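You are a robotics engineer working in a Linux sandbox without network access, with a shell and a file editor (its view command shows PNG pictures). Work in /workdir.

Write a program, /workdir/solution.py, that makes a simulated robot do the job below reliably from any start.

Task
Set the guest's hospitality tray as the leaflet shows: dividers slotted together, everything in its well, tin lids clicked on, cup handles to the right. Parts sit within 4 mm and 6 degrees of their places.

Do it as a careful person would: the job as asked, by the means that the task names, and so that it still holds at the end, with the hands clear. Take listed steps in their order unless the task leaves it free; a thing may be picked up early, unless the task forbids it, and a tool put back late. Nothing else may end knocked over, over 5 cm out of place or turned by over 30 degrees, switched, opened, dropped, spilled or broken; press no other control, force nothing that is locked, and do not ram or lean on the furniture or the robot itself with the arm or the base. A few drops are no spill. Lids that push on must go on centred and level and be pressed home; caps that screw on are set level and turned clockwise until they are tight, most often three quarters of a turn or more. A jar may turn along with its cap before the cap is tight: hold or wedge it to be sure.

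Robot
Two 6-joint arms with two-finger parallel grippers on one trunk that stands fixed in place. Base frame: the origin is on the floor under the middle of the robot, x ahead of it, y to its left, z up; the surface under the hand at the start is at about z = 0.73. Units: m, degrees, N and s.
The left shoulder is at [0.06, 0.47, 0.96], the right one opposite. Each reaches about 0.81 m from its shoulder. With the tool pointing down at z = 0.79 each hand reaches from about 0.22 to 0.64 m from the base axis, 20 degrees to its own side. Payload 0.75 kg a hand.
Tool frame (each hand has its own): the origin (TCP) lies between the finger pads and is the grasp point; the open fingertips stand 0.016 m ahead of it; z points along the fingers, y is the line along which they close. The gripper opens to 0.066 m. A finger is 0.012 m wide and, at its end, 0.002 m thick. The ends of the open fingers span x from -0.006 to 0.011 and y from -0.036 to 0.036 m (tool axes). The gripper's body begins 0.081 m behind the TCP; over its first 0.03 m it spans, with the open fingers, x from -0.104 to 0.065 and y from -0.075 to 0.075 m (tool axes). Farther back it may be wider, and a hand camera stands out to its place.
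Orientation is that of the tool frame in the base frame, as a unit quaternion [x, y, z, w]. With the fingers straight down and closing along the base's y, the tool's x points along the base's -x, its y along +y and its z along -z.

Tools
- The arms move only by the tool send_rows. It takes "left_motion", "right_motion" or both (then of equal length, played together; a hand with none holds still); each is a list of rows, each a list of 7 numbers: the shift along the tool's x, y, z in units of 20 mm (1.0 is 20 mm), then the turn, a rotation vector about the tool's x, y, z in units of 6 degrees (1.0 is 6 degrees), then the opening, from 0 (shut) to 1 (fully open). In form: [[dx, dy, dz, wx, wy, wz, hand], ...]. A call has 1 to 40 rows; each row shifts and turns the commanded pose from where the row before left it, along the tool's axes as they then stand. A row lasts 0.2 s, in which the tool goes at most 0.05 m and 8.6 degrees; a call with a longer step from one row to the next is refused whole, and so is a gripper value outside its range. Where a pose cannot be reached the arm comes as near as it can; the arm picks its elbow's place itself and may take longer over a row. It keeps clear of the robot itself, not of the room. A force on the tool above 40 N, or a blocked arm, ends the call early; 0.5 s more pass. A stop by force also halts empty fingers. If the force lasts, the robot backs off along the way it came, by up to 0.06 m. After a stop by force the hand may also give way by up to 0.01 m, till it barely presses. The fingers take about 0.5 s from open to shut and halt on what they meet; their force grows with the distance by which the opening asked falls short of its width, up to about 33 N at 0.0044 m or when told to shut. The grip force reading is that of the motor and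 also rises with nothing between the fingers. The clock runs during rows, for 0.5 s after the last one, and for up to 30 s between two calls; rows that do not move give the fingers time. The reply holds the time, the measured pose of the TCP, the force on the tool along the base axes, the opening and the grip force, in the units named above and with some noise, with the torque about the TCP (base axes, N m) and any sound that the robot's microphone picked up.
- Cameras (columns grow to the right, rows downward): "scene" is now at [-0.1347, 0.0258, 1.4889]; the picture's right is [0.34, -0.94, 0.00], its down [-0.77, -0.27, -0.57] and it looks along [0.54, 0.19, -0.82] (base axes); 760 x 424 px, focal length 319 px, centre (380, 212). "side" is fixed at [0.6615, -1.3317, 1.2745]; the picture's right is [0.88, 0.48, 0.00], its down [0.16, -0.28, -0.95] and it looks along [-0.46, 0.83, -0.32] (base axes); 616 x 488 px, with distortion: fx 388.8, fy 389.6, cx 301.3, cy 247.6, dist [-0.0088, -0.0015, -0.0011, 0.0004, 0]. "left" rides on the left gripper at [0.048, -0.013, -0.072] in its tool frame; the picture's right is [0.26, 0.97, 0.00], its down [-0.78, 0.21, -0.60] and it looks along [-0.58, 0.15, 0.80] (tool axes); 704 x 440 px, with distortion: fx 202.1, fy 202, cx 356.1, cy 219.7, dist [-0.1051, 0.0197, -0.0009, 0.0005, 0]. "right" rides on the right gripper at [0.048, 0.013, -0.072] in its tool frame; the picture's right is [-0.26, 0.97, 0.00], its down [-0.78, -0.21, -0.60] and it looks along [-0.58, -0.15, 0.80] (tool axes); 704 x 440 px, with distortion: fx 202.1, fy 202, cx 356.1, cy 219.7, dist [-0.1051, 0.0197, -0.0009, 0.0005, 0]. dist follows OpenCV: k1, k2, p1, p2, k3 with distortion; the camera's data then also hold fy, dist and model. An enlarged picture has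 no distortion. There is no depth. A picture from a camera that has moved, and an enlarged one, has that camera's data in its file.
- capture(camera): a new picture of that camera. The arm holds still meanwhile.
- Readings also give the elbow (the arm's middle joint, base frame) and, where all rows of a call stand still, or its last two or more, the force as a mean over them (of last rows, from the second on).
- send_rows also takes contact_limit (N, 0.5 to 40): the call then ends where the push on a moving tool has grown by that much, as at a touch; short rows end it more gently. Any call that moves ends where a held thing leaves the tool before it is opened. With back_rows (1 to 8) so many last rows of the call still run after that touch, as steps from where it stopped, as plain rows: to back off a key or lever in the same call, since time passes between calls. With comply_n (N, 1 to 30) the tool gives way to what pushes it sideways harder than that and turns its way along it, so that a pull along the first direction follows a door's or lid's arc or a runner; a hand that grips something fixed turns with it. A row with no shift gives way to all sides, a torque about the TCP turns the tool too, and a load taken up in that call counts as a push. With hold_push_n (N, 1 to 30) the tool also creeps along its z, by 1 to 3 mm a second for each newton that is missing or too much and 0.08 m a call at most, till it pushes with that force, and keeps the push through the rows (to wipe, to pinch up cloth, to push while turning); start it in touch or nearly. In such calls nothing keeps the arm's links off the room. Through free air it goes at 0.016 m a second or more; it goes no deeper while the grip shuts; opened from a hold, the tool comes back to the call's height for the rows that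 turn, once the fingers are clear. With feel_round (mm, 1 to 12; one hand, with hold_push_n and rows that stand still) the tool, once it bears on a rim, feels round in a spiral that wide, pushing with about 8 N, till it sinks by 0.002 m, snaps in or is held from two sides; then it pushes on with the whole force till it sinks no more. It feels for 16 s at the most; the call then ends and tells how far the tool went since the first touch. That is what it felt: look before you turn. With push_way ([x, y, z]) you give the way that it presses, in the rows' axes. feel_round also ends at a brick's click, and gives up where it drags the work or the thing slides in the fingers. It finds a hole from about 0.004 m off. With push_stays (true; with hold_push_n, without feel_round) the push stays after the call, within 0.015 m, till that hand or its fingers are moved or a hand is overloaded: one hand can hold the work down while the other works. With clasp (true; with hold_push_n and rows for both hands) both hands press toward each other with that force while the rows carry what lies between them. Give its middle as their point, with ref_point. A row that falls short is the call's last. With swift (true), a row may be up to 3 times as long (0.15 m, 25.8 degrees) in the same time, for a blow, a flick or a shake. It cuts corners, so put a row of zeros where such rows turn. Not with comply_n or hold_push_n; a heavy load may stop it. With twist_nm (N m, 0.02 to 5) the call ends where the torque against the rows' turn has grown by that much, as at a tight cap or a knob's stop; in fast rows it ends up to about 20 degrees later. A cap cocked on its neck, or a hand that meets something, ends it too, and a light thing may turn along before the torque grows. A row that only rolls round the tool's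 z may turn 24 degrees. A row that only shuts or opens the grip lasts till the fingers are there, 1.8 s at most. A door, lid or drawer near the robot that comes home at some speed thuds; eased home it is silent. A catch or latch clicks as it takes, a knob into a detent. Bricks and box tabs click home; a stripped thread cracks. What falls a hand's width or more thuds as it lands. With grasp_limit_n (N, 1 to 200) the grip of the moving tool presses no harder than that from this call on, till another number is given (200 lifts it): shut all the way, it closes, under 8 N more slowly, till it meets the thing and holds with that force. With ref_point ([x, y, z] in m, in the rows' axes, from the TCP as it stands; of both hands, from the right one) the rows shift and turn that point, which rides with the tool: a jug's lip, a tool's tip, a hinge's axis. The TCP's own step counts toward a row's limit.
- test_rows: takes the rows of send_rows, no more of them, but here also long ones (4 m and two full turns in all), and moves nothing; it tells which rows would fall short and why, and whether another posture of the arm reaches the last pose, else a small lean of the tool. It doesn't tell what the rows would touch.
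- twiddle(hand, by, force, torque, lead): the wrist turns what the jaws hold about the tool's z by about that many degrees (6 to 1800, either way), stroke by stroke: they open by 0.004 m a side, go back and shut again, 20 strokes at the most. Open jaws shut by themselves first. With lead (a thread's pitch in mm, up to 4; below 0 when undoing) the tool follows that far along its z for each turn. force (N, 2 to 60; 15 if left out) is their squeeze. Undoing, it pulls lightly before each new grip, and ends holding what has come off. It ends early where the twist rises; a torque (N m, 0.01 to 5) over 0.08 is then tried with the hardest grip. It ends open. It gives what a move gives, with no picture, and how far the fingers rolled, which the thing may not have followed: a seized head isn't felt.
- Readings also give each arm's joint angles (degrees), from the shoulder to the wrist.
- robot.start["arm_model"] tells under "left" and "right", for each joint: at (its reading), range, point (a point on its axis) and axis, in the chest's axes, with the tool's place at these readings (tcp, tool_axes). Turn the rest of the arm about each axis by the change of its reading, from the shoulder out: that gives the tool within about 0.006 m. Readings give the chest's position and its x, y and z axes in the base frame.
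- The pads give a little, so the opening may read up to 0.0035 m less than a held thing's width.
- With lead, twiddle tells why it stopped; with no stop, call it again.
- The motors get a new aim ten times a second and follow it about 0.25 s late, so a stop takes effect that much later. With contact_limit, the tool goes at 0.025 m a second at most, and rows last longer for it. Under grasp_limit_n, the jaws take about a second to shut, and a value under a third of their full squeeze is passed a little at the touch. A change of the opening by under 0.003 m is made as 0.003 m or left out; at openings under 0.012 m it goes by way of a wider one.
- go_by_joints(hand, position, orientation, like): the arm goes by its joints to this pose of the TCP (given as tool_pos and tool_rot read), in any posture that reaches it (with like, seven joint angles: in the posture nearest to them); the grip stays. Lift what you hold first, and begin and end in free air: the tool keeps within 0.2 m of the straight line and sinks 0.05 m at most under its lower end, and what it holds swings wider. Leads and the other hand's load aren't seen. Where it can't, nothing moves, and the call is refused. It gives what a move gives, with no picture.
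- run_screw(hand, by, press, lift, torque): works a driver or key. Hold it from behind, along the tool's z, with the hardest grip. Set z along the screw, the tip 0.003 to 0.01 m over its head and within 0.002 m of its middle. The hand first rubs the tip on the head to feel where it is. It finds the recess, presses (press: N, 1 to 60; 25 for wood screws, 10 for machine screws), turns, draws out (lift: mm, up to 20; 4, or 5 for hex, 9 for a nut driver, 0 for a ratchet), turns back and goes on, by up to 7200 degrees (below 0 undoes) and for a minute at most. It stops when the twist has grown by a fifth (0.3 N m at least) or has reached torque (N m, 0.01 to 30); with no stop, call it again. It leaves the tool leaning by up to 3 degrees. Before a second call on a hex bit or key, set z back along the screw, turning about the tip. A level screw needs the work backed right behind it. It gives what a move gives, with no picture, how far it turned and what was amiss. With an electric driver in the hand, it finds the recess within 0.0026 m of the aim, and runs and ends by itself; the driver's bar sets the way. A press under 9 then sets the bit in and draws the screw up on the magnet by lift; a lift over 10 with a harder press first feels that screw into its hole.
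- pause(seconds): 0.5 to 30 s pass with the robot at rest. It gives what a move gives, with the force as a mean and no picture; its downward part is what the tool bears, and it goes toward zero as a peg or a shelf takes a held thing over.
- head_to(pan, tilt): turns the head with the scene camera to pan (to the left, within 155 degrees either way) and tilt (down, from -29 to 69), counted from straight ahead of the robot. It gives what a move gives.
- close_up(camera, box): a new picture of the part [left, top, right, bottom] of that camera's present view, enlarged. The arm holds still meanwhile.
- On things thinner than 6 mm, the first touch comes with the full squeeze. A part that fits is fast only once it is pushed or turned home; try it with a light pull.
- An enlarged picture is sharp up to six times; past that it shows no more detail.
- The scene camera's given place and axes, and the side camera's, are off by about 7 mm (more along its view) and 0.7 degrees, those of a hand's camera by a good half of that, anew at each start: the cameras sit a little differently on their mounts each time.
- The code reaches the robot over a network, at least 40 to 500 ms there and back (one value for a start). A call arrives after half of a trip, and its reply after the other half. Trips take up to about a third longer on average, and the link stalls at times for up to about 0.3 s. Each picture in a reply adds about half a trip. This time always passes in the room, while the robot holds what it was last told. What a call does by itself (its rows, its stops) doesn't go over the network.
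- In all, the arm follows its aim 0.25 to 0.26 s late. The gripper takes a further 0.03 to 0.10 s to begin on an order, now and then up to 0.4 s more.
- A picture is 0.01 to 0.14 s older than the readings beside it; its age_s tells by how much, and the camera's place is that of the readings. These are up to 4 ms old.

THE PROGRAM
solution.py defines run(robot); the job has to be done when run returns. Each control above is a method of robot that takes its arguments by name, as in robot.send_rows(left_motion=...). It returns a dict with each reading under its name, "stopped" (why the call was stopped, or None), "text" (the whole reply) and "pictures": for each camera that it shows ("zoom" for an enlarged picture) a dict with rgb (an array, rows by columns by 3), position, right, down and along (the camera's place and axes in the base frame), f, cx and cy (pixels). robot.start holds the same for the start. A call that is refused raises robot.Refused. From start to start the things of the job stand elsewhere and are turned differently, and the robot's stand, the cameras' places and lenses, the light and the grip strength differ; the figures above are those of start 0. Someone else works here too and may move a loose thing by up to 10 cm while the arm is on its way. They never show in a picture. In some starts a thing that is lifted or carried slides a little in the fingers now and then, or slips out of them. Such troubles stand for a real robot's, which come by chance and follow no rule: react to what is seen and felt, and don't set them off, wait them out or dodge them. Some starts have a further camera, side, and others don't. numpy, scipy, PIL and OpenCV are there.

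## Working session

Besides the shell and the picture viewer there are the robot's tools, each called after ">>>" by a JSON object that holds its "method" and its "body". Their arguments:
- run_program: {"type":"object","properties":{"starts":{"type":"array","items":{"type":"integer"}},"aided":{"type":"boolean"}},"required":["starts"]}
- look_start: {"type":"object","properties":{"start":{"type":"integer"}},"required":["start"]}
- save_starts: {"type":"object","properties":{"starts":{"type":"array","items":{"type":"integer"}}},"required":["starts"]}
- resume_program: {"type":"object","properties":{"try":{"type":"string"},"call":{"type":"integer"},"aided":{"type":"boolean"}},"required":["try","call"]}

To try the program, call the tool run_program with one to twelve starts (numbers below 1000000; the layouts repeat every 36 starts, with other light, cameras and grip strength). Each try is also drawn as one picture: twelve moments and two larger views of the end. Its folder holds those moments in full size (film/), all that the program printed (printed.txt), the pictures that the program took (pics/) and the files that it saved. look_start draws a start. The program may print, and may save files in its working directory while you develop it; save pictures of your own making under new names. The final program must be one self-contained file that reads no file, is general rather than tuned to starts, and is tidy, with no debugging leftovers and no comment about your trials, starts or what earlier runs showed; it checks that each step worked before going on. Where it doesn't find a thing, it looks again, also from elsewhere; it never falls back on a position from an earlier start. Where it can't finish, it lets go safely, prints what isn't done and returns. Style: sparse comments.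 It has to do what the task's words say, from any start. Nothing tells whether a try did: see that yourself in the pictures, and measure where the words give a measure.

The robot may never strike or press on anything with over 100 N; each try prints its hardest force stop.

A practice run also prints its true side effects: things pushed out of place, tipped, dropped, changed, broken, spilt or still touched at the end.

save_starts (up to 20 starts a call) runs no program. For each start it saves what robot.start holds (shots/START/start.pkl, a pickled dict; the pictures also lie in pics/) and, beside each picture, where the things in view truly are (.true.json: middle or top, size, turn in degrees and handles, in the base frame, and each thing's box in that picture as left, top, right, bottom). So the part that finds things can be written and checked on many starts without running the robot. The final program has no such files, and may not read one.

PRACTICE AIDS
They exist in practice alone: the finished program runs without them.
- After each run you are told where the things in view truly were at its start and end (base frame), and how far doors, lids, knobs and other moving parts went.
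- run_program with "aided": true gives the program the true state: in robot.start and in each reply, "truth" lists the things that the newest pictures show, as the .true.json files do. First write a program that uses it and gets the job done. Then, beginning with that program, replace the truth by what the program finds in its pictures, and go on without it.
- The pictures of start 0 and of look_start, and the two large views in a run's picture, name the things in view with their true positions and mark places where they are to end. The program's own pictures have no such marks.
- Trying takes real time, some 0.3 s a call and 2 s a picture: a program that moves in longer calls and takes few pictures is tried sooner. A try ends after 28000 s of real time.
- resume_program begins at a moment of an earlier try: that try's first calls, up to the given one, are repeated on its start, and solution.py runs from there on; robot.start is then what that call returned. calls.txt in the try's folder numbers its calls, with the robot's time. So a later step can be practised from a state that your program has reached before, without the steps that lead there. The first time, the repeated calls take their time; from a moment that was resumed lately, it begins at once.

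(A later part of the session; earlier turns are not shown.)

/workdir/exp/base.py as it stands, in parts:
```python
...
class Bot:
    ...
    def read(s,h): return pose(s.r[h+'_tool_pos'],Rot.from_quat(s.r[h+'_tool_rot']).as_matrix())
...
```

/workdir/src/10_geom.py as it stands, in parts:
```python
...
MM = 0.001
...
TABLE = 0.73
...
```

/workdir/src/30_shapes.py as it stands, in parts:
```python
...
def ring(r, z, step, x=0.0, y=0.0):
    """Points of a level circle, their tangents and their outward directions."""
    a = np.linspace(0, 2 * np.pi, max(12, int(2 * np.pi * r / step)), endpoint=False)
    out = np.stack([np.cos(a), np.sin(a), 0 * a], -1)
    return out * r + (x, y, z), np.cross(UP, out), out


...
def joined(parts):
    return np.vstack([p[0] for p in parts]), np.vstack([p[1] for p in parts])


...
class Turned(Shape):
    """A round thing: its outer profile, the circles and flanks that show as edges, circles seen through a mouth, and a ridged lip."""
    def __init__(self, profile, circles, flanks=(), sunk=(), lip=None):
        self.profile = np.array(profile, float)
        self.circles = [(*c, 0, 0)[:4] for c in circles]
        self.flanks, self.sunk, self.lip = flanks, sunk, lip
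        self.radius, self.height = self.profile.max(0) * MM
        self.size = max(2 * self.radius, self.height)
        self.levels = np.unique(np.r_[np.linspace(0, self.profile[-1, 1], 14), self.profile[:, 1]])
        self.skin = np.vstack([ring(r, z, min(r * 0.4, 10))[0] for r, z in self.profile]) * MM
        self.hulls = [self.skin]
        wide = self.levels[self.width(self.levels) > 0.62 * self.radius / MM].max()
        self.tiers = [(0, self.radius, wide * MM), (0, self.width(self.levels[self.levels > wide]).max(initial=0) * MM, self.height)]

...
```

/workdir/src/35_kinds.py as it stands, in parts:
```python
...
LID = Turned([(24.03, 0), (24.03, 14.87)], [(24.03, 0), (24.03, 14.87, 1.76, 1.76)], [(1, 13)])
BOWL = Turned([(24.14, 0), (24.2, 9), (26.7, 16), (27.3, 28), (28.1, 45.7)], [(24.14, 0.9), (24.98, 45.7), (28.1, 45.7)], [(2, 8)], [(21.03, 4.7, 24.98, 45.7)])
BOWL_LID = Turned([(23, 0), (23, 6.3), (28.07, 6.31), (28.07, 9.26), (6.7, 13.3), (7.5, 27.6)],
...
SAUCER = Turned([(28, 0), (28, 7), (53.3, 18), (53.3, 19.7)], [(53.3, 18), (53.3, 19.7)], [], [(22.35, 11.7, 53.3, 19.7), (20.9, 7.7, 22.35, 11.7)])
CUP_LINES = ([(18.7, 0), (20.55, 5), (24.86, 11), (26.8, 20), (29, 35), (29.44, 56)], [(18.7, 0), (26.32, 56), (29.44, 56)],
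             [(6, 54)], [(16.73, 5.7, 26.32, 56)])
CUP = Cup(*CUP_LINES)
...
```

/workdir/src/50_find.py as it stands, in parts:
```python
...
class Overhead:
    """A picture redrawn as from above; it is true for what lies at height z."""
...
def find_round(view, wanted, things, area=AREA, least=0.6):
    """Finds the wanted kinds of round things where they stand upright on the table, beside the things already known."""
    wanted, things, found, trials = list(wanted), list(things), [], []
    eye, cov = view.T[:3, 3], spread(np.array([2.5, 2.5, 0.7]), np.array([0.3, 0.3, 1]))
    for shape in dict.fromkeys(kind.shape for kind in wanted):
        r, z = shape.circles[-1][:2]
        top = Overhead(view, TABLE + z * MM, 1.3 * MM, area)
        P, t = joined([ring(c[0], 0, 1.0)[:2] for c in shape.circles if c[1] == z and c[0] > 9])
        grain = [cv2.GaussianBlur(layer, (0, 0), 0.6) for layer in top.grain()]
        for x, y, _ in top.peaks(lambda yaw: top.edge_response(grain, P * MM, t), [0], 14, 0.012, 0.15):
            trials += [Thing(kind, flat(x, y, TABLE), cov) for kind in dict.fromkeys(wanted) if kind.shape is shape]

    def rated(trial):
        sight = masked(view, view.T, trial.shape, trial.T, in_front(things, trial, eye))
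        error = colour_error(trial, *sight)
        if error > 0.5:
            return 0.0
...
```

```bash
cd /workdir && cat src/60_plan*; cat dev/common.py dev/some.py tools/build.sh tools/some.sh tools/out.sh tools/lib.py tools/fits.py
```

```text
PAD = np.array([2.5, 0, 8]) * MM
NEAR_RIM = np.array([-53.3, 0, 18]) * MM
TILTS = np.array([(14, 9), (20, 9), (26, 9), (32, 9), (39, 9), (46, 9), (32, 15), (39, 15), (46, 15), (46, 21)]) * DEG


def gripper_points(opening):
    """Spheres (x, y, z, radius) that outline the hand in the tool's frame."""
    half, balls = opening / 2 / MM, []
    levels, backs, fronts, thicks = (-81, -55, -27, -8, 16.7), (-25, -25, -17, -11, -2), (25, 22, 17, 13, 8), (42, 36, 31, 13, 2.4)
    for z in (16.7, 11, 4, -4, -13, -22, -32, -45, -60):
        back, front, thick = (np.interp(z, levels, v) for v in (backs, fronts, thicks))
        xs, ys = (np.linspace(a, b, int((b - a) / (6 if z > -25 else 14)) + 2) for a, b in ((back, front), (half, half + thick)))
        balls += [(x, s * y, z, 0) for x in xs for y in ys for s in (-1, 1) if x in xs[[0, -1]] or y in ys[[0, -1]]]
    wide = max(58, half + 42) - 14
    balls += [(x, y, -95, 14) for x in (-14, 14) for y in np.linspace(-wide, wide, 7)]
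    balls += [(x, y, z, 14) for x in (-90, -70, -50, -30, 32, 51) for y in (-20, 0, 20) for z in (-95, -120)]
    balls += [(48, 13, -75, 17), (48, -13, -75, 17)] + [(0, 0, z, 38) for z in (-125, -150, -175, -200)]
    return np.array(balls) * MM


class Obstacles:
    """What the arm must keep off: upright cylinders and boxes."""

    def __init__(self, things, fixtures):
        self.cylinders = []
        self.boxes = [(np.eye(4), np.array([-1, -2, 0]), np.array([2, 2, TABLE - 0.005])),
                      (np.eye(4), np.array([-1, -0.62, 0]), np.array([0.185, 0.62, 0.835]))] + list(fixtures)
        for thing in things:
            if thing.kind.name == "tray":
                (ox, oy), (ix, iy) = OUTER, INNER
                parts = [((-ox, -oy, 0), (ox, oy, FOAM - 5)), BLOCK]
                for s in (-1, 1):
                    parts += [((s * ix, -oy, 0), (s * ox, oy, POSTS)), ((-ox, s * iy, 0), (ox, s * oy, RIM))]
                self.boxes += [(thing.T, *np.sort(np.array(part) * MM, axis=0)) for part in parts]
            elif isinstance(thing.shape, Divider) or tilt_of(thing.T) > 8 * DEG:
                self.boxes.append((thing.T, thing.shape.skin.min(0), thing.shape.skin.max(0)))
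            else:
                self.cylinders += [(*apply(thing.T, (x, 0, top)), r) for x, r, top in thing.shape.tiers if r > 0]

    def distance(self, P):
        P = P.astype(np.float32)
        low, high = P.reshape(-1, 3).min(0) - 0.08, P.reshape(-1, 3).max(0) + 0.08
        best = np.full(P.shape[:-1], 0.08, np.float32)
        for x, y, top, r in self.cylinders:
            if low[0] - r < x < high[0] + r and low[1] - r < y < high[1] + r and top > low[2]:
                side, above = np.hypot(P[..., 0] - x, P[..., 1] - y) - r, P[..., 2] - top
                best = np.minimum(best, np.hypot(np.maximum(side, 0), np.maximum(above, 0)) + np.minimum(np.maximum(side, above), 0))
        for T, lo, hi in self.boxes:
            box = apply(T, corners(lo, hi))
            if (box.min(0) < high).all() and (box.max(0) > low).all():
                d = np.abs((P - apply(T, (lo + hi) / 2).astype(np.float32)) @ T[:3, :3].astype(np.float32)) - ((hi - lo) / 2).astype(np.float32)
                best = np.minimum(best, np.linalg.norm(np.maximum(d, 0), axis=-1) + np.minimum(d.max(-1), 0))
        return best

    def clearance(self, arm, q, opening, load=None):
        """How far the hand, its load (points in the tool's frame) and the forearm keep off, for each set of angles."""
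        balls = gripper_points(opening)
        if load is not None:
            balls = np.vstack([balls, np.c_[load, np.zeros(len(load))]])
        T = arm.truly(q)
        elbow, wrist, _ = arm.chain.links(q)
        wrist_now = T[:, :3, 3] - arm.chain.hand * T[:, :3, 2]
        fore = wrist_now[:, None] + (elbow - wrist)[:, None] * np.linspace(0.1, 0.9, 8)[:, None]
        P = np.concatenate([balls[:, :3] @ np.swapaxes(T[:, :3, :3], 1, 2) + T[:, None, :3, 3], fore], 1)
        return (self.distance(P) - np.r_[balls[:, 3], np.full(8, 0.035)]).min(1)


def lifted(T, dz):
    T = np.array(T)
    T[..., 2, 3] += dz
    return T


class Grasps:
    """The ways to hold a kind of thing: the tool's pose in the thing's frame as it is taken and once it is held."""

    def __init__(self, kind):
        rows = []
        if isinstance(kind.shape, Divider):
            reach = kind.shape.radius - 0.011
            for x in np.linspace(-reach, reach, 17):
                for yaw, lean in np.array([(a, b) for a in (0, 180) for b in range(-10, 46, 8)]) * DEG:
                    keep = self.at((x, 0, kind.grip_height), hand_down(yaw, lean))
                    for tilt in np.array([0, 3, -3, 6, -6, 10, -10]) * DEG:
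                        take = self.at((x, 0, kind.grip_height), rot((tilt, 0, 0)) @ keep[:3, :3])
                        rows.append((take, keep, (x / 0.1) ** 2 + (lean / 0.55) ** 2 + abs(tilt) / DEG * 1.5))
        elif kind.shape is SAUCER:
            # One finger goes under the rim; once it is pinched, the saucer turns till its dish lies flat between the pads.
            for side, pitch in ((a, b * DEG) for a in (1, -1) for b in (36, 40, 44, 48, 52)):
                level = np.array([[0, 0, 1], [side, 0, 0], [0, side, 0]])
                take, keep = (pose(NEAR_RIM, rot((0, a, 0)) @ level) @ pose((-0.003, side * y, -0.0062)) for a, y in ((pitch, 0.006), (19 * DEG, 0.001)))
                rows.append((take, keep, ((pitch - 38 * DEG) / (8 * DEG)) ** 2))
        else:
            yaws = [0] if kind.round else [a + b for a in range(-50, 51, 10) for b in (0, 180)]
            for yaw, lean in np.array([(a, b) for a in yaws for b in range(0, 56, 6)]) * DEG:
                keep = self.at((0, 0, kind.grip_height), hand_down(yaw, lean))
                rows.append((keep, keep, (lean / 0.45) ** 2 + np.sin(yaw) ** 2))
        self.take, self.keep, self.cost = (np.array(column) for column in zip(*rows))

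    @staticmethod
    def at(point, R):
        return pose(np.array(point) - R @ PAD, R)


def turns(kind):
    """The turns about its own axis that leave a kind of thing the same."""
    return np.array([flat(0, 0, 0, a * DEG) for a in (range(0, 360, 10) if kind.round else [0])])


def laying(hold, tilts, well):
    """The hand's poses, in a slot's frame, as it lands a tilted saucer on its far side (that of x), lowers the near rim on
    the open lower finger while it pushes the foot to the far wall of the well, and draws back."""
    def saucer(tilt, far):
        R = rot((0, tilt, 0))
        P = np.insert(SAUCER.profile, 1, 0, 1) @ R.T * MM
        return pose((far - P[-1, 0], 0, max(-P[0, 2], well - P[1:, 2].min())), R)

    land = saucer(tilts[0], 0.054) @ inv(hold)
    R, contact = land[:3, :3], apply(hold, NEAR_RIM)
    contact[1] = -np.sign(R[2, 1]) * 0.007
    steps = np.linspace((tilts[0], 0.053), (tilts[1], 0.0575), int((tilts[0] - tilts[1]) / (6 * DEG)) + 2)[1:]
    path = [pose(apply(saucer(*step), NEAR_RIM) - R @ contact, R) for step in steps]
    return np.array([land, *path, *(pose((-back, 0, 0)) @ path[-1] for back in (0.005, 0.01, 0.016))])


def rate(arm, T, obstacles, opening, rise, least=1.5 * MM):
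    """The cost of working at these poses: infinite out of reach or too near something, and rising towards that."""
    shape, T = T.shape[:-2], T.reshape(-1, 4, 4)
    q = arm.joints(T)
    room = np.minimum(arm.room(q), arm.room(arm.joints(lifted(T, rise))) + 1 * DEG)
    cost = np.full(len(T), np.inf)
    ok = np.flatnonzero(room > 0)
    if len(ok):
        clear = np.concatenate([obstacles.clearance(arm, q[part], opening) for part in np.array_split(ok, len(ok) // 150 + 1)])
        cost[ok] = np.where(clear > least, 6 * np.exp(-(clear - least) / 0.003) + 3 * np.exp(-room[ok] / (2.5 * DEG)), np.inf)
        cost[ok] += 0.15 * (q[ok, 5] - arm.chain.roll) ** 2 + 0.8 * q[ok, 3] ** 2
    return cost.reshape(shape)


def stride(arm, path, step):
    """A path of joint angles cut into rows of at most this length."""
    T = arm.chain.links(path)[2]
    turn = np.arccos(np.clip((np.einsum("nij,nij->n", T[1:, :3, :3], T[:-1, :3, :3]) - 1) / 2, -1, 1))
    length = np.r_[0, np.cumsum(np.maximum(np.linalg.norm(np.diff(T[:, :3, 3], axis=0), axis=1) / step, turn / (7 * DEG)) + 1e-9)]
    at = np.linspace(0, length[-1], int(length[-1]) + 2)[1:]
    return np.stack([np.interp(at, length, column) for column in path.T], -1)


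def route(arm, T, obstacles, load, margin=16 * MM):
    """The lowest free way to a pose: up, across and down, as rows of joint angles."""
    start, best = arm.pose, (-np.inf, None)
    opening = max(arm.width, arm.opening * SPAN)
    for rise, pull in sorted(((a, b) for a in (0, 25, 50, 80, 120, 170, 230) for b in (0, 15, 35, 60)), key=lambda c: c[0] + 3 * c[1]):
        low, high = sorted((start[2, 3], T[2, 3]))
        level = low + rise * MM
        up, down = (arm.within_reach(lifted([A] * 12, np.linspace(0, max(level - A[2, 3], 0), 12))) for A in (start, T))
        up[0], down[0] = arm.q, arm.joints(T)
        s = np.linspace(0, 1, 30)[:, None]
        across = up[-1] + (down[-1] - up[-1]) * s + np.sin(np.pi * s) * np.array([0, -0.55, 1, 0, -0.45, 0]) * pull * DEG
        path = np.vstack([up, across, down[::-1]])
        clear = obstacles.clearance(arm, path, opening, load)
        P = arm.truly(path)[:, :3, 3]
        ends = [min(clear[i], margin) - 1.5 * MM + 0.15 * np.linalg.norm((P - P[i])[:, :2], axis=1) for i in (0, -1)]
        slack = (clear - np.minimum(margin, np.minimum(*ends))).min() + min(0, arm.room(across[1:-1]).min() + 2 * DEG)
        if slack > best[0]:
            best = slack, (up, across, down[::-1])
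        if slack >= 0:
            break
    if best[0] < -0.6 * margin:
        raise Trouble(f"the {arm.name} arm has no free way")
    legs = [stride(arm, leg, step) for leg, step in zip(best[1], (0.02, 0.035, 0.02)) if np.abs(leg[-1] - leg[0]).max() > 0.01 * DEG]
    return np.vstack([np.vstack([leg, leg[-1]]) for leg in legs])[:-1] if legs else best[1][2][-1:]


import pickle, time, traceback, os
np.set_printoptions(precision=2, suppress=True, linewidth=200)
LOG = open('out.txt', 'w')
def P(*a): LOG.write(' '.join(map(str, a)) + '\n'); LOG.flush()
def mmdeg(d): return np.r_[d[:3] / MM, d[3:] / DEG].round(2)
CALLS = [0]
_call = Link.call
def call(self, name, **kw):
    q0 = [a.pose for a in self.arms]
    r = _call(self, name, **kw); CALLS[0] += 1
    if name in ('capture', 'close_up'):
        for a, T in zip(self.arms, q0):
            if norm(gap(a.pose, T)[:3]) > 0.00035: P('     drift', a.name, mmdeg(gap(a.pose, T)))
    if r.get('stopped') or any(w in r['text'].lower() for w in ('click', 'thud', 'sound', 'crack')): P('   !!', CALLS[0], name, r.get('stopped'), [l for l in r['text'].split('\n') if any(w in l.lower() for w in ('click', 'thud', 'sound', 'crack'))])
    return r
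Link.call = call
_locate = locate
NAME = {round(k.shape.size * 1e5 + k.shape.height * 1e7): k.name.split()[-1] for k in KINDS.values()}
NFIT = [0]
def locate(shape, prior, cov, sights, keep=3):
    f = _locate(shape, prior, cov, sights, keep)
    NFIT[0] += 1
    if CALLS[0] > QUIET[0]:
        P('     fit%d c%d %-8s m%.2f n%d rms%.2f d' % (NFIT[0], CALLS[0], NAME.get(round(shape.size * 1e5 + shape.height * 1e7), type(shape).__name__) if hasattr(shape, "height") else "fingers", f.match, f.count, f.rms), mmdeg(gap(f.T, prior)), 'sd', mmdeg(np.sqrt(np.diag(f.cov)))[:3])
        if isinstance(shape, TrayShape) and f.match < 0.65: pickle.dump((prior, cov, [(v.rgb, v.f, v.c, v.dist, v.told, C, m) for v, C, m in sights]), open('bad%d.pkl' % NFIT[0], 'wb'))
        if SAVE[0]:
            ims = []
            for view, C, mask in sights:
                k = min(3, 700 / max(view.w, view.h))
                im = (255 * (view.rgb / 255.) ** 0.7)
                if mask is not None: im[mask > 0] = im[mask > 0] * 0.7 + (0, 0, 60)
                im = cv2.resize(im.astype(np.uint8), None, fx=k, fy=k, interpolation=cv2.INTER_CUBIC)
                uv, n, J = sample(shape, f.T, view, C, mask, step_for(shape, f.T, view, C, 3))
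                if len(uv):
                    o, w = view.edges(uv, n, 2)
                    for p, a, b in zip(uv, o, w):
                        cv2.circle(im, tuple(np.rint(((p + 0.5) * k - 0.5) * 16).astype(int)), 12, (0, 255, 0) if b > 0 and abs(a) < 1 else (255, 0, 0), -1, cv2.LINE_AA, 4)
                ims.append(im)
            h = max(i.shape[0] for i in ims)
            cv2.imwrite('fit%d.jpg' % NFIT[0], np.hstack([np.pad(i, ((0, h - i.shape[0]), (0, 4), (0, 0))) for i in ims])[..., ::-1])
    return f
QUIET, SAVE = [10 ** 9], [1]
def traced(cls, name, after):
    f = getattr(cls, name)
    def g(self, *a, **k):
        r = f(self, *a, **k); after(self, r, *a, **k); return r
    setattr(cls, name, g)
def _st(arm, r, T, *a, **k): P('    straight c%d err' % CALLS[0], mmdeg(gap(arm.pose @ (arm.hold if arm.held else np.eye(4)), T @ (arm.hold if arm.held else np.eye(4)))), 'F', arm.force, 'w %.1f' % (arm.width / MM))
traced(Arm, 'straight', _st)
traced(Arm, 'grip', lambda arm, r, *a: P('    grip c%d w %.1f f %.1f' % (CALLS[0], arm.width / MM, arm.link.state[arm.name + '_grip_force'])))
traced(Job, 'travel', lambda job, r, arm, T: P('   travel c%d' % CALLS[0], arm.name, T[:3, 3] * 1000, 'err', mmdeg(gap(arm.pose, T))))
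traced(Job, 'inspect', lambda job, r, arm, thing, slot: P('  PLACED' if slot.thing else '  MISPLACED', 'c%d' % CALLS[0], slot.kind.name, mmdeg(gap(inv(job.world.tray.T) @ thing.T, slot.seat))[[0, 1, 2, 5]], 'tilt %.1f' % (tilt_of(thing.T) / DEG), 't %.0f' % job.link.state['clock']))
_pick = Job.pick
def pick(job, arm, thing, take, keep):
    T = thing.T @ take
    P('PICK c%d' % CALLS[0], thing.kind.name, arm.name, thing.T[:3, 3] * 1000, 'grasp', take[:3, 3] * 1000, 'lean %.0f' % (tilt_of(T) / DEG), 'q', np.degrees(arm.joints(T)).round())
    _pick(job, arm, thing, take, keep)
    P('  HELD', mmdeg(gap(arm.hold, inv(keep))), 'w %.1f' % (arm.width / MM))
Job.pick = pick
_put = Job.put
def put(job, arm, slot):
    LAST[0] = arm.held; P('PUT c%d' % CALLS[0], slot.kind.name, slot.seat[:3, 3] * 1000); _put(job, arm, slot)
Job.put = put
_pano = Link.panorama
def panorama(self, *a, **k):
    v = _pano(self, *a, **k)
    pickle.dump(dict(rgb=v.rgb, f=v.f[0], cx=v.c[0] + .5, cy=v.c[1] + .5, position=v.told[:3, 3], right=v.told[:3, 0], down=v.told[:3, 1], along=v.told[:3, 2]), open('pano.pkl' if not os.path.exists('pano.pkl') else 'pano%d.pkl' % CALLS[0], 'wb'))
    return v
Link.panorama = panorama
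STEPS = []
_step = Arm.step
def step_(arm, q, free=True):
    q0 = arm.q.copy(); a0 = None if arm.aim is None else arm.aim.copy()
    _step(arm, q, free)
    STEPS.append(dict(c=CALLS[0], arm=arm.name, q0=q0, want=np.array(q), q=arm.q.copy(), aim=arm.aim.copy(), a0=a0, free=free, held=arm.held and arm.held.kind.name, F=arm.force))
    if len(STEPS) % 10 == 0: pickle.dump(STEPS, open('steps.pkl', 'wb'))
    if VERBOSE[0]:
        H = arm.hold if arm.held else pose(PAD)
        P('      step c%d' % CALLS[0], 'dq', np.degrees(q - q0), 'miss', np.degrees(arm.q - q), 'xyz', mmdeg(gap(arm.pose @ H, arm.truly(np.array(q)) @ H))[:3], 'F', arm.force, '' if free else 'touch')
Arm.step = step_
VERBOSE = [0]
traced(Job, 'lower', lambda job, r, arm, T, point, *a: P('    lower c%d err' % CALLS[0], mmdeg(gap(arm.pose @ point, T @ point))))
traced(Job, 'sink', lambda job, r, arm, T, *a: P('    sink c%d err' % CALLS[0], mmdeg(gap(arm.pose @ arm.hold, T @ arm.hold)), 'F', arm.force))
traced(Job, 'look_down', lambda job, r, arm, slot: P('    look_down c%d' % CALLS[0], r, 'thing-goal', mmdeg(gap(arm.held.T, job.world.goal(slot)))[:3], 'tilt %.1f' % (tilt_of(arm.held.T) / DEG), 'w %.1f' % (arm.width / MM)))
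traced(Arm, 'push', lambda arm, r, f: P('    push c%d %d' % (CALLS[0], f), 'at', (arm.pose @ (arm.hold if arm.held else np.eye(4)))[:3, 3] * 1000, 'F', arm.force))
LAST = [None]
_print = print
def print(*a): P('TROUBLE c%d' % CALLS[0], *a); _print(*a)
def run(robot):
    t0 = time.time()
    job = Job(robot)
    try:
        job.begin(); QUIET[0] = 0
        P('MISSING', [k.name for k in job.world.missing()])
        for i in WHICH:
            slot = job.world.slots[i]
            if slot.base is None or slot.base.thing: job.complete(slot, TRIES[0])
            if any(a.held for a in job.link.arms): break
    except Exception:
        P(traceback.format_exc())
    P('END undone', [job.world.slots[i].kind.name for i in WHICH if job.world.slots[i].thing is None], 'real %.0f cpu %.0f' % (time.time() - t0, time.process_time()))
    pickle.dump(STEPS, open('steps.pkl', 'wb'))
TRIES = [3]
_unlike = unlike
def unlike(*a):
    r = _unlike(*a); P('    unlike %.2f' % r); return r
#!/bin/bash
# build.sh [dev file]: joins src/*.py (and a dev file) into solution.py
cd /workdir; cat src/*.py $1 > solution.py; python -m py_compile solution.py && wc -l solution.py
#!/bin/bash
cd /workdir; (cat dev/common.py dev/some.py; echo "WHICH=[$1]"; echo "$2") > /tmp/dev.py; tools/build.sh /tmp/dev.py
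#!/bin/bash
# out.sh START : prints newest log
cat $(ls -d /workdir/runs/*_start$1 | tail -1)/out.txt | sed 's/  */ /g; s/\[ /[/g; s/ \]/]/g' | cut -c1-200
import glob, json, pickle, sys
for f in sorted(glob.glob('/workdir/src/*.py')):
    exec(compile(open(f).read(), f, 'exec'), globals())
np.set_printoptions(precision=4, suppress=True, linewidth=200)
def loadpic(path):
    p=json.load(open(path.replace('.png','.json')))
    p['rgb']=cv2.cvtColor(cv2.imread(path),cv2.COLOR_BGR2RGB)
    return p
def load(path): return View(loadpic(path))
def show(name,rgb): cv2.imwrite('/workdir/view/'+name+'.png',cv2.cvtColor(np.ascontiguousarray(rgb),cv2.COLOR_RGB2BGR))
def overlay(view,items,k=1.5,gamma=0.7,crop=None):
    im=cv2.resize((255*(view.rgb/255.)**gamma).astype(np.uint8),None,fx=k,fy=k,interpolation=cv2.INTER_CUBIC)
    for shape,T,C,mask in items:
        uv,n,J=sample(shape,T,view,C,mask,step_for(shape,T,view,C,3))
        if not len(uv): continue
        o,w=view.edges(uv,n,2)
        for p,a,b in zip(uv,o,w):
            cv2.circle(im,tuple(np.rint(((p+0.5)*k-0.5)*16).astype(int)),10,(0,255,0) if b>0 and abs(a)<1 else (255,0,0),-1,cv2.LINE_AA,4)
    if crop: im=im[int(crop[1]*k):int(crop[3]*k),int(crop[0]*k):int(crop[2]*k)]
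    return im
def grid(ims,cols=2):
    h=max(i.shape[0] for i in ims); w=max(i.shape[1] for i in ims); rows=(len(ims)+cols-1)//cols
    M=np.zeros((rows*h,cols*w,3),np.uint8)
    for k,i in enumerate(ims): M[(k//cols)*h:(k//cols)*h+i.shape[0],(k%cols)*w:(k%cols)*w+i.shape[1]]=i
    return M
def mmdeg(d): return np.r_[d[:3]/MM,d[3:]/DEG].round(2)
def pano(s):
    return View(pickle.load(open(sorted(glob.glob(f'/workdir/runs/*_start{s}/pano.pkl'))[-1],'rb')))
class FakeRobot:
    Refused = RuntimeError
    def __init__(self, s): self.start = pickle.load(open(f'/workdir/shots/{s % 36}/start.pkl', 'rb'))
def offline(s, done=0):
    job = Job(FakeRobot(s)); w = job.world
    d = pickle.load(open(sorted(glob.glob(f'/workdir/runs/*_start{s}/world.pkl'))[-1], 'rb'))
    w.things = [Thing(KINDS[n], T, spread(1, 1)) for n, T in d['things']]; w.tray = w.things[0]; w.fixtures = d['fixtures']
    for slot in w.slots[:done]: seat(w, slot)
    return job
def seat(w, slot, t=None):
    t = t or [t for t in w.things if t.kind is slot.kind and t.seat is None][0]
    t.seat, slot.thing = slot.seat, t; w.follow_tray()
def surveyed(): return sorted({int(p.split('_start')[1].split('/')[0]) for p in glob.glob('/workdir/runs/*/world.pkl')})
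import sys,cv2,glob,numpy as np
d=sorted(glob.glob('/workdir/runs/*_start%s'%sys.argv[1]))[-1] if sys.argv[1].isdigit() else '/workdir/runs/'+sys.argv[1]
ims=[cv2.imread(f'{d}/fit{n}.jpg') for n in sys.argv[2:]]
rows=[[]]
for i in ims:
    if sum(j.shape[1] for j in rows[-1])+i.shape[1]>1500 and rows[-1]: rows.append([])
    rows[-1].append(i)
R=[np.hstack([np.pad(i,((0,max(j.shape[0] for j in r)-i.shape[0]),(0,0),(0,0))) for i in r]) for r in rows]
w=max(r.shape[1] for r in R)
cv2.imwrite('/workdir/view/a.png',np.vstack([np.pad(r,((0,0),(0,w-r.shape[1]),(0,0))) for r in R]))
```

```bash
cd /workdir && cat src/80_job*
```

```text
def unlike(first, P, second, Q):
    """How much the colours of points P in one picture differ from those of points Q in another."""
    uv = [first.project(P), second.project(Q)]
    ok = first.clear(uv[0]) & second.clear(uv[1])
    a, b = (cv2.remap(cv2.GaussianBlur(view.rgb.astype(np.float32), (0, 0), 1), at[None, ok].astype(np.float32), None, cv2.INTER_LINEAR)
            for view, at in zip((first, second), uv))
    return float(np.abs(a - b).mean())


def next_try(misses, loose):
    """Where a well most likely is, given the spots where its part did not go in."""
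    grid = np.array([(x, y) for x in np.arange(-3, 3.1, 0.2) for y in np.arange(-3, 3.1, 0.2)]) * MM

    def enters(spots):
        return 1 / (1 + np.exp((np.linalg.norm(grid[:, None] - spots, axis=-1) - loose) / (0.25 * MM)))

    chance = np.exp(-(grid ** 2).sum(1) / (2 * (0.7 * MM) ** 2)) * (1 - 0.8 * enters(np.array(misses))).prod(1)
    return grid[(chance @ enters(grid)).argmax()]


class Job:
    def __init__(self, robot):
        self.link = Link(robot)
        self.world = World(self.link)
        self.grasps = {kind: Grasps(kind) for kind in KINDS.values() if kind.name != "tray"}
        self.parked, self.acquainted, self.upset = set(), set(), False

    # Getting about

    def travel(self, arm, T):
        load = apply(arm.hold, arm.held.shape.skin) if arm.held else None
        self.parked.discard(arm)
        arm.sweep(route(arm, T, self.world.obstacles(), load))

    def park(self, arm):
        if arm not in self.parked:
            side = np.sign(arm.chain.base[1])
            self.travel(arm, pose(arm.chain.base + (0.2, 0.23 * side, 0.07), hand_down(0.5 * side)))
            self.parked.add(arm)

    def ready(self, arm):
        """Gives the room to one arm. On its first turn it learns its errors by looking at the tray from several sides."""
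        for other in self.link.arms:
            if other is not arm:
                self.park(other)
        if arm not in self.acquainted:
            tray = self.world.tray
            inward = unit((tray.T[:3, 3] - arm.chain.base) * (1, 1, 0))
            way = np.arctan2(inward[1], inward[0])
            for turn, back, height, lean in ((0, 0.2, 0.22, 0), (55, 0.14, 0.2, 15), (-55, 0.14, 0.13, 0)):
                yaw = way + turn * DEG
                T = pose(tray.T[:3, 3] - back * np.array([np.cos(yaw), np.sin(yaw), 0]) + UP * height, hand_down(yaw, lean * DEG))
                T = self.hover(arm, arm.truly(arm.within_reach(T[None])[0]), 0, 0.03)
                self.travel(arm, T)
                if self.world.observe(arm, tray, [arm.picture()], 0.55):
                    self.acquainted.add(arm)
            if arm not in self.acquainted:
                raise Trouble(f"the {arm.name} camera does not show the tray")

    def hover(self, arm, T, least, margin=9 * MM):
        """The lowest pose above T at which the hand and its load keep well off everything."""
        q = arm.within_reach(lifted([T] * 40, least + np.arange(40) * 5 * MM))
        load = apply(arm.hold, arm.held.shape.skin) if arm.held else None
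        clear = self.world.obstacles().clearance(arm, q, max(arm.width, arm.opening * SPAN), load)
        return arm.truly(q[np.minimum(clear, margin).argmax()])

    def view(self, arm, point, yaws):
        """Takes the hand to where its camera looks at a point, along one of these directions."""
        poses, costs = [], []
        for yaw, lean, far in ((a, b * DEG, c) for a in yaws for b in (0, 15, 30, 45) for c in (0.125, 0.15, 0.19, 0.24, 0.3)):
            R = hand_down(yaw, lean)
            poses.append(pose(point - R @ apply(arm.mount, (0, 0, far)), R))
            costs.append(far * 30 + abs(lean - 15 * DEG) * 3)
        costs = np.array(costs) + rate(arm, np.array(poses), self.world.obstacles(), SPAN, 0, 8 * MM)
        if not np.isfinite(costs.min()):
            raise Trouble(f"the {arm.name} camera cannot get a view")
        arm.opening = 1.0
        self.travel(arm, poses[costs.argmin()])

    # Choosing

    @staticmethod
    def openings(kind):
        """How wide the fingers are before they take a thing and after they let it go."""
        return min(SPAN, kind.grip_width + 0.013), np.clip(kind.grip_width + 0.006, 0.014 if kind.shape is SAUCER else 0, SPAN)

    def pick_costs(self, arm, thing, T):
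        grasps = self.grasps[thing.kind]
        poses = T @ turns(thing.kind)[None] @ grasps.take[:, None]
        return grasps.cost[:, None] + rate(arm, poses, self.world.obstacles(thing), self.openings(thing.kind)[0], 0.03)

    def lay_costs(self, arm, saucer, hold, slot):
        poses = np.array([laying(hold, tilts, slot.hides)[[0, -4, -1]] for tilts in TILTS])
        poses = self.world.goal(slot) @ turns(saucer.kind)[:, None, None] @ poses
        return rate(arm, poses, self.world.obstacles(saucer), self.openings(saucer.kind)[1], 0.03).max(-1) + (((TILTS - 9 * DEG) / (18 * DEG, 6 * DEG)) ** 2).sum(1)

    def put_costs(self, arm, thing, keeps, slot):
        if thing.shape is SAUCER:
            kinds, index = np.unique(keeps, axis=0, return_inverse=True)
            return np.array([self.lay_costs(arm, thing, inv(keep), slot).ravel() for keep in kinds])[index.ravel()]
        poses = self.world.goal(slot) @ turns(thing.kind)[None] @ keeps[:, None]
        cost = rate(arm, poses, self.world.obstacles(thing), self.openings(thing.kind)[1], slot.depth + 0.012)
        if slot.kind.shape is LID:
            cost += 10 * np.exp((arm.joints(poses)[..., 1] - arm.chain.high[1] + 5 * DEG).clip(max=0.2) / (1.5 * DEG))
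        return cost

    def choose(self, thing, T, slot, arms):
        """The best way for one of these arms to take a thing at T to a slot: cost, arm, and the grasp as taken and held."""
        grasps, best = self.grasps[thing.kind], (np.inf,)
        for arm in arms:
            picks = self.pick_costs(arm, thing, T)
            rows = np.flatnonzero(np.isfinite(picks).any(1))
            if len(rows):
                costs = picks[rows].min(1) + self.put_costs(arm, thing, grasps.keep[rows], slot).min(1)
                row = rows[costs.argmin()]
                turn = turns(thing.kind)[picks[row].argmin()]
                if costs.min() < best[0]:
                    best = costs.min(), arm, turn @ grasps.take[row], turn @ grasps.keep[row]
        return best

    def stopovers(self, thing, slot):
        """Where a thing can be set down in order to be taken again in another way."""
        if isinstance(thing.shape, Divider):
            stop = copy.copy(slot)
            stop.seat = slot.seat @ flat(0, 0, 0, np.pi)
            return [stop] if thing.shape.slot_up else []
        world, radius = self.world, thing.shape.radius
        stops = [Slot(thing.kind.name, x, y, FLOOR, FOAM - FLOOR) for x, y, r in WELLS["saucer"] + WELLS["bottle"][1:] if r * MM > thing.shape.profile[0, 0] * MM]
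        grid = np.array([(x, y, TABLE) for x in np.arange(0.28, 0.62, 0.03) for y in np.arange(-0.3, 0.31, 0.03)])
        obstacles = world.obstacles(thing)
        obstacles.boxes = obstacles.boxes[1:]
        free = grid[obstacles.distance(grid + UP * 0.005) > radius + 0.02]
        far = np.max([np.linalg.norm((free - arm.chain.base)[:, :2], axis=1) for arm in self.link.arms], 0)
        stops += [Slot(thing.kind.name, *apply(inv(world.tray.T), p) / MM, 2) for p in free[np.argsort(far)[:6]]]
        return [stop for stop in stops if all(t is thing or t is world.tray or not overlap(Thing(thing.kind, world.goal(stop), None), t) for t in world.things)]

    # Looking

    def look(self, arm, thing, margin=8):
        """Measures a standing thing in a close-up of the hand's camera."""
        if not self.world.observe_widely(arm, thing, [arm.enlarged(apply(thing.T, thing.shape.skin), margin)]):
            raise Trouble(f"the {thing.kind.name} is not where it was")

    def look_down(self, arm, slot):
        """Measures the held thing and the place where it is to go."""
        world, thing = self.world, arm.held
        thing.hidden = slot.hides and slot.hides + world.goal(slot)[2, 3] - (arm.pose @ arm.hold)[2, 3]
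        views = [arm.picture(), arm.enlarged(apply(arm.pose @ arm.hold, thing.shape.skin), 20)]
        if not self.holding(arm) or not world.observe_hold(arm, views[::-1]):
            raise Trouble(f"the {thing.kind.name} is not to be seen in the fingers")
        if not world.observe_widely(arm, world.tray, views):
            raise Trouble("the tray is not where it was")
        return slot.base is None or world.observe_widely(arm, slot.base.thing, views[::-1])

    def find_slot(self, arm, divider):
        """Looks at a divider from the side, to tell by its slot which way round it stands."""
        shape = divider.shape
        for _ in range(2):
            notch = apply(divider.T, (shape.slot * MM, 0, 0.02))
            self.view(arm, notch, yaw_of(divider.T) + np.array([90, -90, 70, -70, 110, -110]) * DEG)
            views = [arm.picture(), arm.enlarged(notch[None], 70)]
            if self.world.observe_widely(arm, divider, views, 0.4):
                sight = self.world.sights(divider, views[1:], arm.pose @ arm.mount, divider.cov)
                cov = turned(spread(np.array([2.5, 0.5, 0.7]), 0.1), divider.T[:3, :3])
                if locate(shape.notch(), divider.T, cov, sight).good(0.62, 12):
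                    return
            divider.T = divider.T @ flat(0, 0, 0, np.pi)
        raise Trouble(f"the slot of the {divider.kind.name} is not to be seen")

    # Handling

    def holding(self, arm):
        return arm.held and -0.006 < arm.width - arm.held.kind.grip_width < 0.005 and arm.width > 0.0004

    def pick(self, arm, thing, take, keep):
        kind = thing.kind
        self.ready(arm)
        arm.opening = self.openings(kind)[0] / SPAN
        tips = apply(take, [(x * MM, y * arm.opening * SPAN / 2, 0.0167) for x in (-2, 8) for y in (-1, 1)])[:, 2].min()
        back, depth = (-(thing.T @ take)[:3, 2], 0.011) if kind.shape is SAUCER else (UP, thing.shape.height - tips)
        before = pose(back * (depth + 0.004))
        self.travel(arm, self.hover(arm, before @ thing.T @ take, 0.014))
        self.look(arm, thing, 25)
        arm.straight(before @ thing.T @ take, 0.02)
        self.look(arm, thing)
        self.lower(arm, thing.T @ take, pose(PAD), (0.8, 0.5, 0.7, 1.2, 2, 1.2), 0.007, back)
        arm.relax()
        arm.grip(0, kind.grip_force)
        about_pads = carry(inv(keep)[:3, 3] - PAD)
        arm.held, arm.hold, thing.seat, thing.hidden = thing, inv(keep), None, 0.0
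        arm.hold_cov = about_pads @ spread(np.array([1.0, 0.5, 1.0]), np.array([1, 1.5, 1])) @ about_pads.T * (6 if kind.shape is SAUCER else 1)
        thing.shape = kind.shape
        arm.play.fade(0.5)
        if self.holding(arm):
            droop = -apply(take @ inv(keep), kind.shape.skin)[:, 2].min()
            arm.straight(raised(arm.pose, 0.024 + droop), 0.013)
        if not self.holding(arm):
            raise Trouble(f"the fingers did not get the {kind.name}")
        if not self.world.observe_hold(arm, [arm.enlarged(apply(arm.pose @ arm.hold, kind.shape.skin), 20)]):
            raise Trouble(f"the {kind.name} is not to be seen in the fingers")

    def lower(self, arm, T, point, allowed, stride, back=UP):
        """Comes down to T through free air, step by step."""
        height = (arm.pose - T)[:3, 3] @ back
        for left in np.linspace(height, 0, int(max(height, 0) / stride) + 2)[1:]:
            arm.step(arm.q + arm.correction(pose(back * left) @ T, point, allowed)[0])
        arm.settle(T, point, allowed, 4)

    def sink(self, arm, T, allowed):
        """Lets the held thing down to T, or until it bears on something."""
        stalled = 0
        while stalled < 3:
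            left = arm.pose[2, 3] - T[2, 3]
            if left < -0.0015 or left < 0.0008 and stalled:
                break
            if stalled == 2:
                arm.push(5)
            else:
                arm.step(arm.q + arm.correction(raised(T, left - 0.003), arm.hold, allowed)[0], free=False)
            stalled = stalled + 1 if arm.pose[2, 3] - T[2, 3] > left - 0.0012 else 0

    def press(self, arm, slot):
        """Presses the held lid home, and pulls it lightly to see that its tin comes along."""
        tin, low = slot.base.thing, arm.pose
        flank = np.vstack([ring(24.07, z, 0.5)[0] for z in np.arange(10, 50, 0.5)])
        for force in (9, 14, 19):
            arm.push(force)
            arm.relax()
            before = arm.enlarged(apply(tin.T, tin.shape.skin))
            arm.straight(raised(low, 0.004), free=False)
            after = arm.enlarged(apply(tin.T, tin.shape.skin))
            eye = apply(inv(tin.T), before.T[:3, 3]) / MM
            P = apply(tin.T, flank[(flank[:, :2] * (eye - flank)[:, :2]).sum(1) > 0] * MM)
            left_behind, taken_along = (unlike(before, P, after, Q) for Q in (P, apply(after.T @ inv(before.T), P)))
            self.sink(arm, low, (1, 1, 0.8, 1, 1, 2))
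            if taken_along < 1.15 * left_behind:
                return arm.relax()
        raise Trouble(f"the {slot.kind.name} does not click")

    def put(self, arm, slot):
        world, thing, kind = self.world, arm.held, slot.kind
        self.ready(arm)
        if kind.shape is SAUCER:
            return self.lay(arm, slot)
        costs = self.put_costs(arm, thing, inv(arm.hold)[None], slot)[0]
        if not np.isfinite(costs.min()):
            raise Trouble(f"the {kind.name} cannot be put down as it is held")
        turn, shift, misses = turns(kind)[costs.argmin()], np.zeros(3), []

        def aim(height):
            return pose(shift + UP * height) @ world.goal(slot) @ turn @ inv(arm.hold)

        self.travel(arm, self.hover(arm, aim(0), slot.depth + 0.014))
        self.look_down(arm, slot)
        loose = kind.loose / MM if slot.on_tray else 5
        allowed = (0.6, 0.25, 0.8, 1, 0.3, 0.08) if isinstance(thing.shape, Divider) else (0.3 * loose, 0.3 * loose, 0.8, 1, 1, 2)
        for attempt in range(8):
            arm.straight(aim(slot.depth + 0.007), 0.02, attempt == 0)
            self.lower(arm, aim(slot.depth + 0.004), arm.hold, np.multiply(allowed, 2), 0.004)
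            self.look_down(arm, slot)
            self.lower(arm, aim(slot.depth + 0.0012), arm.hold, allowed, 0.004)
            self.sink(arm, aim(0), allowed)
            arm.relax()
            with arm.strained():
                self.look_down(arm, slot)
                miss = gap(thing.T, world.goal(slot) @ turn)
            if miss[2] < (0.004 if kind.shape is LID else 0.0025):
                if kind.shape is LID and slot.base:
                    self.press(arm, slot)
                self.let_go(arm, slot)
                return self.inspect(arm, thing, slot)
            misses.append(miss[:2])
            shift[:2] = next_try(misses, kind.loose)
        raise Trouble(f"the {kind.name} does not go in")

    def lay(self, arm, slot):
        """Lays the held saucer into its well."""
        world, saucer = self.world, arm.held

        def hold():
            x, y, _ = apply(inv(arm.hold), PAD)
            return arm.hold @ flat(0, 0, 0, np.arctan2(-y, -x))

        costs = self.lay_costs(arm, saucer, hold(), slot)
        if not np.isfinite(costs.min()):
            raise Trouble("the saucer cannot be put down as it is held")
        turn, tilt = np.unravel_index(costs.argmin(), costs.shape)

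        def path():
            return world.goal(slot) @ turns(saucer.kind)[turn] @ laying(hold(), TILTS[tilt], slot.hides)

        self.travel(arm, self.hover(arm, path()[0], 0.03))
        self.look_down(arm, slot)
        arm.straight(raised(path()[0], 0.028), 0.02)
        self.look_down(arm, slot)
        self.lower(arm, raised(path()[0], 0.0005), arm.hold, (0.5, 0.5, 0.7, 1.5, 1.5, 2), 0.007)
        poses = path()[1:]
        self.let_go(arm, slot)
        for T in poses:
            arm.step(arm.q + arm.correction(T, pose(PAD), (0.6, 0.6, 0.6, 2, 2, 2))[0], free=False)
        saucer.T, saucer.cov = world.goal(slot), spread(np.array([2, 2, 2]), np.array([3, 3, 1]))
        self.inspect(arm, saucer, slot)

    def shove(self, arm, saucer, slot):
        """Slides a saucer that rides on the edge of its well, with the shut fingers in its recess."""
        world = self.world
        miss = (world.goal(slot) - saucer.T)[:3, 3] * (1, 1, 0)
        ahead, tip = unit(miss), pose((0.003, 0, 0.0166))
        poses = np.array([pose(apply(saucer.T, (0, 0, 0.0088) + saucer.T[:3, :3].T @ ahead * 0.012), hand_down(yaw, lean)) @ inv(tip)
                          for yaw in np.arange(0, 360, 15) * DEG for lean in (0, 15 * DEG)])
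        costs = rate(arm, poses, world.obstacles(saucer), 0, 0.03) + 3 * np.abs(poses[:, :3, 0] @ ahead) + 10 * (1 + poses[:, 2, 2])
        if not np.isfinite(costs.min()):
            raise Trouble("the saucer is out of reach")
        start = inv(saucer.T) @ poses[costs.argmin()]
        arm.opening = 0.0
        self.travel(arm, self.hover(arm, saucer.T @ start, 0.02))
        self.look(arm, saucer)
        self.lower(arm, saucer.T @ start, tip, (0.8, 0.8, 0.4, 2, 2, 3), 0.007)
        start, way = arm.pose, 0.0075 + norm(miss)
        for far in np.linspace(0, way, int(way / 0.003) + 2)[1:]:
            arm.step(arm.q + arm.correction(pose(ahead * far) @ start, tip, (0.6, 0.6, 0.4, 2, 2, 3))[0], free=False)
        arm.straight(pose(ahead * (way - 0.004)) @ start, free=False)
        saucer.T, saucer.cov = world.goal(slot), spread(np.array([2, 2, 2]), np.array([3, 3, 1]))
        self.inspect(arm, saucer, slot)

    def let_go(self, arm, slot):
        thing = arm.held
        thing.T = arm.pose @ arm.hold
        arm.grip(self.openings(thing.kind)[1])
        arm.held, thing.cov, thing.hidden = None, spread(np.array([0.8, 0.8, 1]), np.array([1, 1, 0.5])), slot.hides
        arm.play.fade(0.5)

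    def inspect(self, arm, thing, slot):
        """Lifts the empty hand off a thing and sees whether that sits in its slot."""
        world = self.world
        thing.seat = inv(world.tray.T) @ thing.T if slot.on_tray else None
        world.tray.cov = world.tray.cov + spread(np.array([0.4, 0.4, 0]), np.array([0, 0, 0.1]))
        arm.straight(raised(arm.pose, 0.03), 0.016)
        world.observe_widely(arm, world.tray, [arm.picture()])
        self.look(arm, thing)
        if slot.holds(inv(world.tray.T) @ thing.T):
            slot.thing = thing

    def fill(self, slot):
        """Takes a thing to its slot, or to a stopover on its way there."""
        world, arms = self.world, self.link.arms
        for arm in arms:
            if arm.held:
                return self.put(arm, slot)
        things = [t for t in world.things if t.kind is slot.kind and all(s.thing is not t for s in world.slots)]
        if not things:
            raise Trouble(f"no {slot.kind.name} is to be seen")
        for thing in things:
            if thing.shape is SAUCER and norm((thing.T - world.goal(slot))[:2, 3]) < 0.02:
                arm = min(arms, key=lambda a: norm(thing.middle - a.chain.base) + 0.15 * (a in self.parked))
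                self.ready(arm)
                return self.shove(arm, thing, slot)
        if isinstance(slot.kind.shape, Divider) and things[0].seat is None:
            arm = min(arms, key=lambda a: norm(apply(things[0].T, (slot.kind.shape.slot * MM, 0, 0)) - a.chain.base))
            self.ready(arm)
            self.find_slot(arm, things[0])
        way, thing = min(((self.choose(t, t.T, slot, arms), t) for t in things), key=lambda c: c[0][0])
        target = slot
        if way[0] > 14:
            for stop in self.stopovers(thing, slot):
                first, second = self.choose(thing, thing.T, stop, arms), self.choose(thing, world.goal(stop), slot, arms)
                if first[0] + second[0] + 4 < way[0]:
                    way, target = (first[0] + second[0] + 4, *first[1:]), stop
        if not np.isfinite(way[0]):
            raise Trouble(f"the {slot.kind.name} is out of reach")
        self.pick(way[1], thing, *way[2:])
        self.put(way[1], target)

    def recover(self):
        """Gets the hands clear and looks at everything anew."""
        for arm in self.link.arms:
            if arm.held and not self.holding(arm):
                self.world.things.remove(arm.held)
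                arm.held = None
            if arm not in self.parked:
                if not arm.held:
                    arm.grip(arm.width + 0.006)
                arm.straight(raised(arm.pose, 0.04), 0.02, False)
                self.park(arm)
        self.world.survey()

    def complete(self, slot, tries=6):
        for _ in range(tries):
            try:
                if self.upset:
                    self.recover()
                self.upset = True
                self.fill(slot)
                self.upset = False
            except Trouble as trouble:
                print(f"Looking again: {trouble}.")
            if slot.thing:
                return

    def begin(self):
        for arm in self.link.arms:
            arm.straight(raised(arm.pose, max(0.01, 1.03 - arm.pose[2, 3])), 0.1)
            self.park(arm)
        self.link.call("head_to", pan=0, tilt=52)
        self.world.survey()
```

```bash
cd /workdir && python - <<'E'
import re
def sub(f,a,b):
    s=open(f).read(); assert s.count(a)==1,(f,a,s.count(a)); open(f,'w').write(s.replace(a,b))
sub('src/35_kinds.py','BOWL = Turned([(24.14, 0), (24.2, 9), (26.7, 16), (27.3, 28), (28.1, 45.7)], [(24.14, 0.9), (24.98, 45.7), (28.1, 45.7)], [(2, 8)], [(21.03, 4.7, 24.98, 45.7)])',
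'''BOWL = Turned([(24.12, 0), (24.22, 8.22), (28.12, 23.71), (28.0, 45.7)], [(24.12, 1.03)], [(2, 7), (11, 21), (26, 43)],
              [(21.03, 4.7, 24.98, 45.7)], (26.54, 45.76, 1.57, 1.14))''')
sub('src/35_kinds.py','''[(18.7, 0), (26.32, 56), (29.44, 56)],
             [(6, 54)], [(16.73, 5.7, 26.32, 56)])''','''[(18.7, 0)], [(6, 54)],
             [(16.73, 5.7, 26.32, 56)], (27.88, 56, 1.56, 1.14))''')
sub('src/30_shapes.py','''        self.radius, self.height = self.profile.max(0) * MM
''','''        self.crown = [(lip[0] + side * lip[2], lip[1]) for side in (-1, 1)] if lip else [c[:2] for c in circles if c[1] == circles[-1][1] and c[0] > 9]
        self.radius, self.height = self.profile.max(0) * MM
''')
sub('src/50_find.py','''        r, z = shape.circles[-1][:2]
        top = Overhead(view, TABLE + z * MM, 1.3 * MM, area)
        P, t = joined([ring(c[0], 0, 1.0)[:2] for c in shape.circles if c[1] == z and c[0] > 9])
''','''        top = Overhead(view, TABLE + shape.crown[0][1] * MM, 1.3 * MM, area)
        P, t = joined([ring(r, 0, 1.0)[:2] for r, _ in shape.crown])
''')
E
cat dev/survey.py; ls runs/028_start1 runs/028_start1/pics | head -40; cat tools/truth.py; ls exp
```

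```text
def run(robot):
    t0 = time.time()
    job = Job(robot); w = job.world
    try:
        job.begin()
        P('MISSING', [k.name for k in w.missing()], list(w.fixtures))
        pickle.dump(dict(things=[(t.kind.name, t.T) for t in w.things], fixtures=w.fixtures, head=w.head), open('world.pkl', 'wb'))
    except Exception:
        P(traceback.format_exc())
    P('END real %.0f cpu %.0f' % (time.time() - t0, time.process_time()), 'start %.0f' % (t0 % 10000), 'calls', CALLS[0])
runs/028_start1:
calls.txt
film
film.png
out.txt
pano.pkl
pics
printed.txt
solution.py
world.pkl

runs/028_start1/pics:
000_left.json
000_left.png
000_right.json
000_right.png
000_scene.json
000_scene.png
000_side.json
000_side.png
012_scene.json
012_scene.png
013_zoom.json
013_zoom.png
014_zoom.json
014_zoom.png
015_zoom.json
015_zoom.png
016_zoom.json
016_zoom.png
017_zoom.json
017_zoom.png
018_zoom.json
018_zoom.png
import json,glob,sys
def things(s):
    out=[]
    for f in sorted(glob.glob(f'/workdir/shots/{s}/pics/*.true.json')):
        for t in json.load(open(f))['things']:
            if not any(o['name']==t['name'] and o['centre']==t['centre'] for o in out): out.append(t)
    return out
if __name__=='__main__':
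    for s in sys.argv[1:]:
        print('start',s)
        for t in sorted(things(s),key=lambda t:t['name']): print('  ',{k:v for k,v in t.items() if k!='box'})
base.py
bowl.py
cal2.py
cal3.py
calib.py
col.py
divcal.py
divreach.py
e7.py
e8.py
e9.py
field.pkl
field.py
field2.py
fingcal.py
jump.py
lash.py
leads.py
objcal.py
reach.py
rep.py
rep2.py
shapes0.py
sreach.py
steps.py
steps2.py
stiff.py
t1.py
t2.py
tfind.py
traycal.py
```

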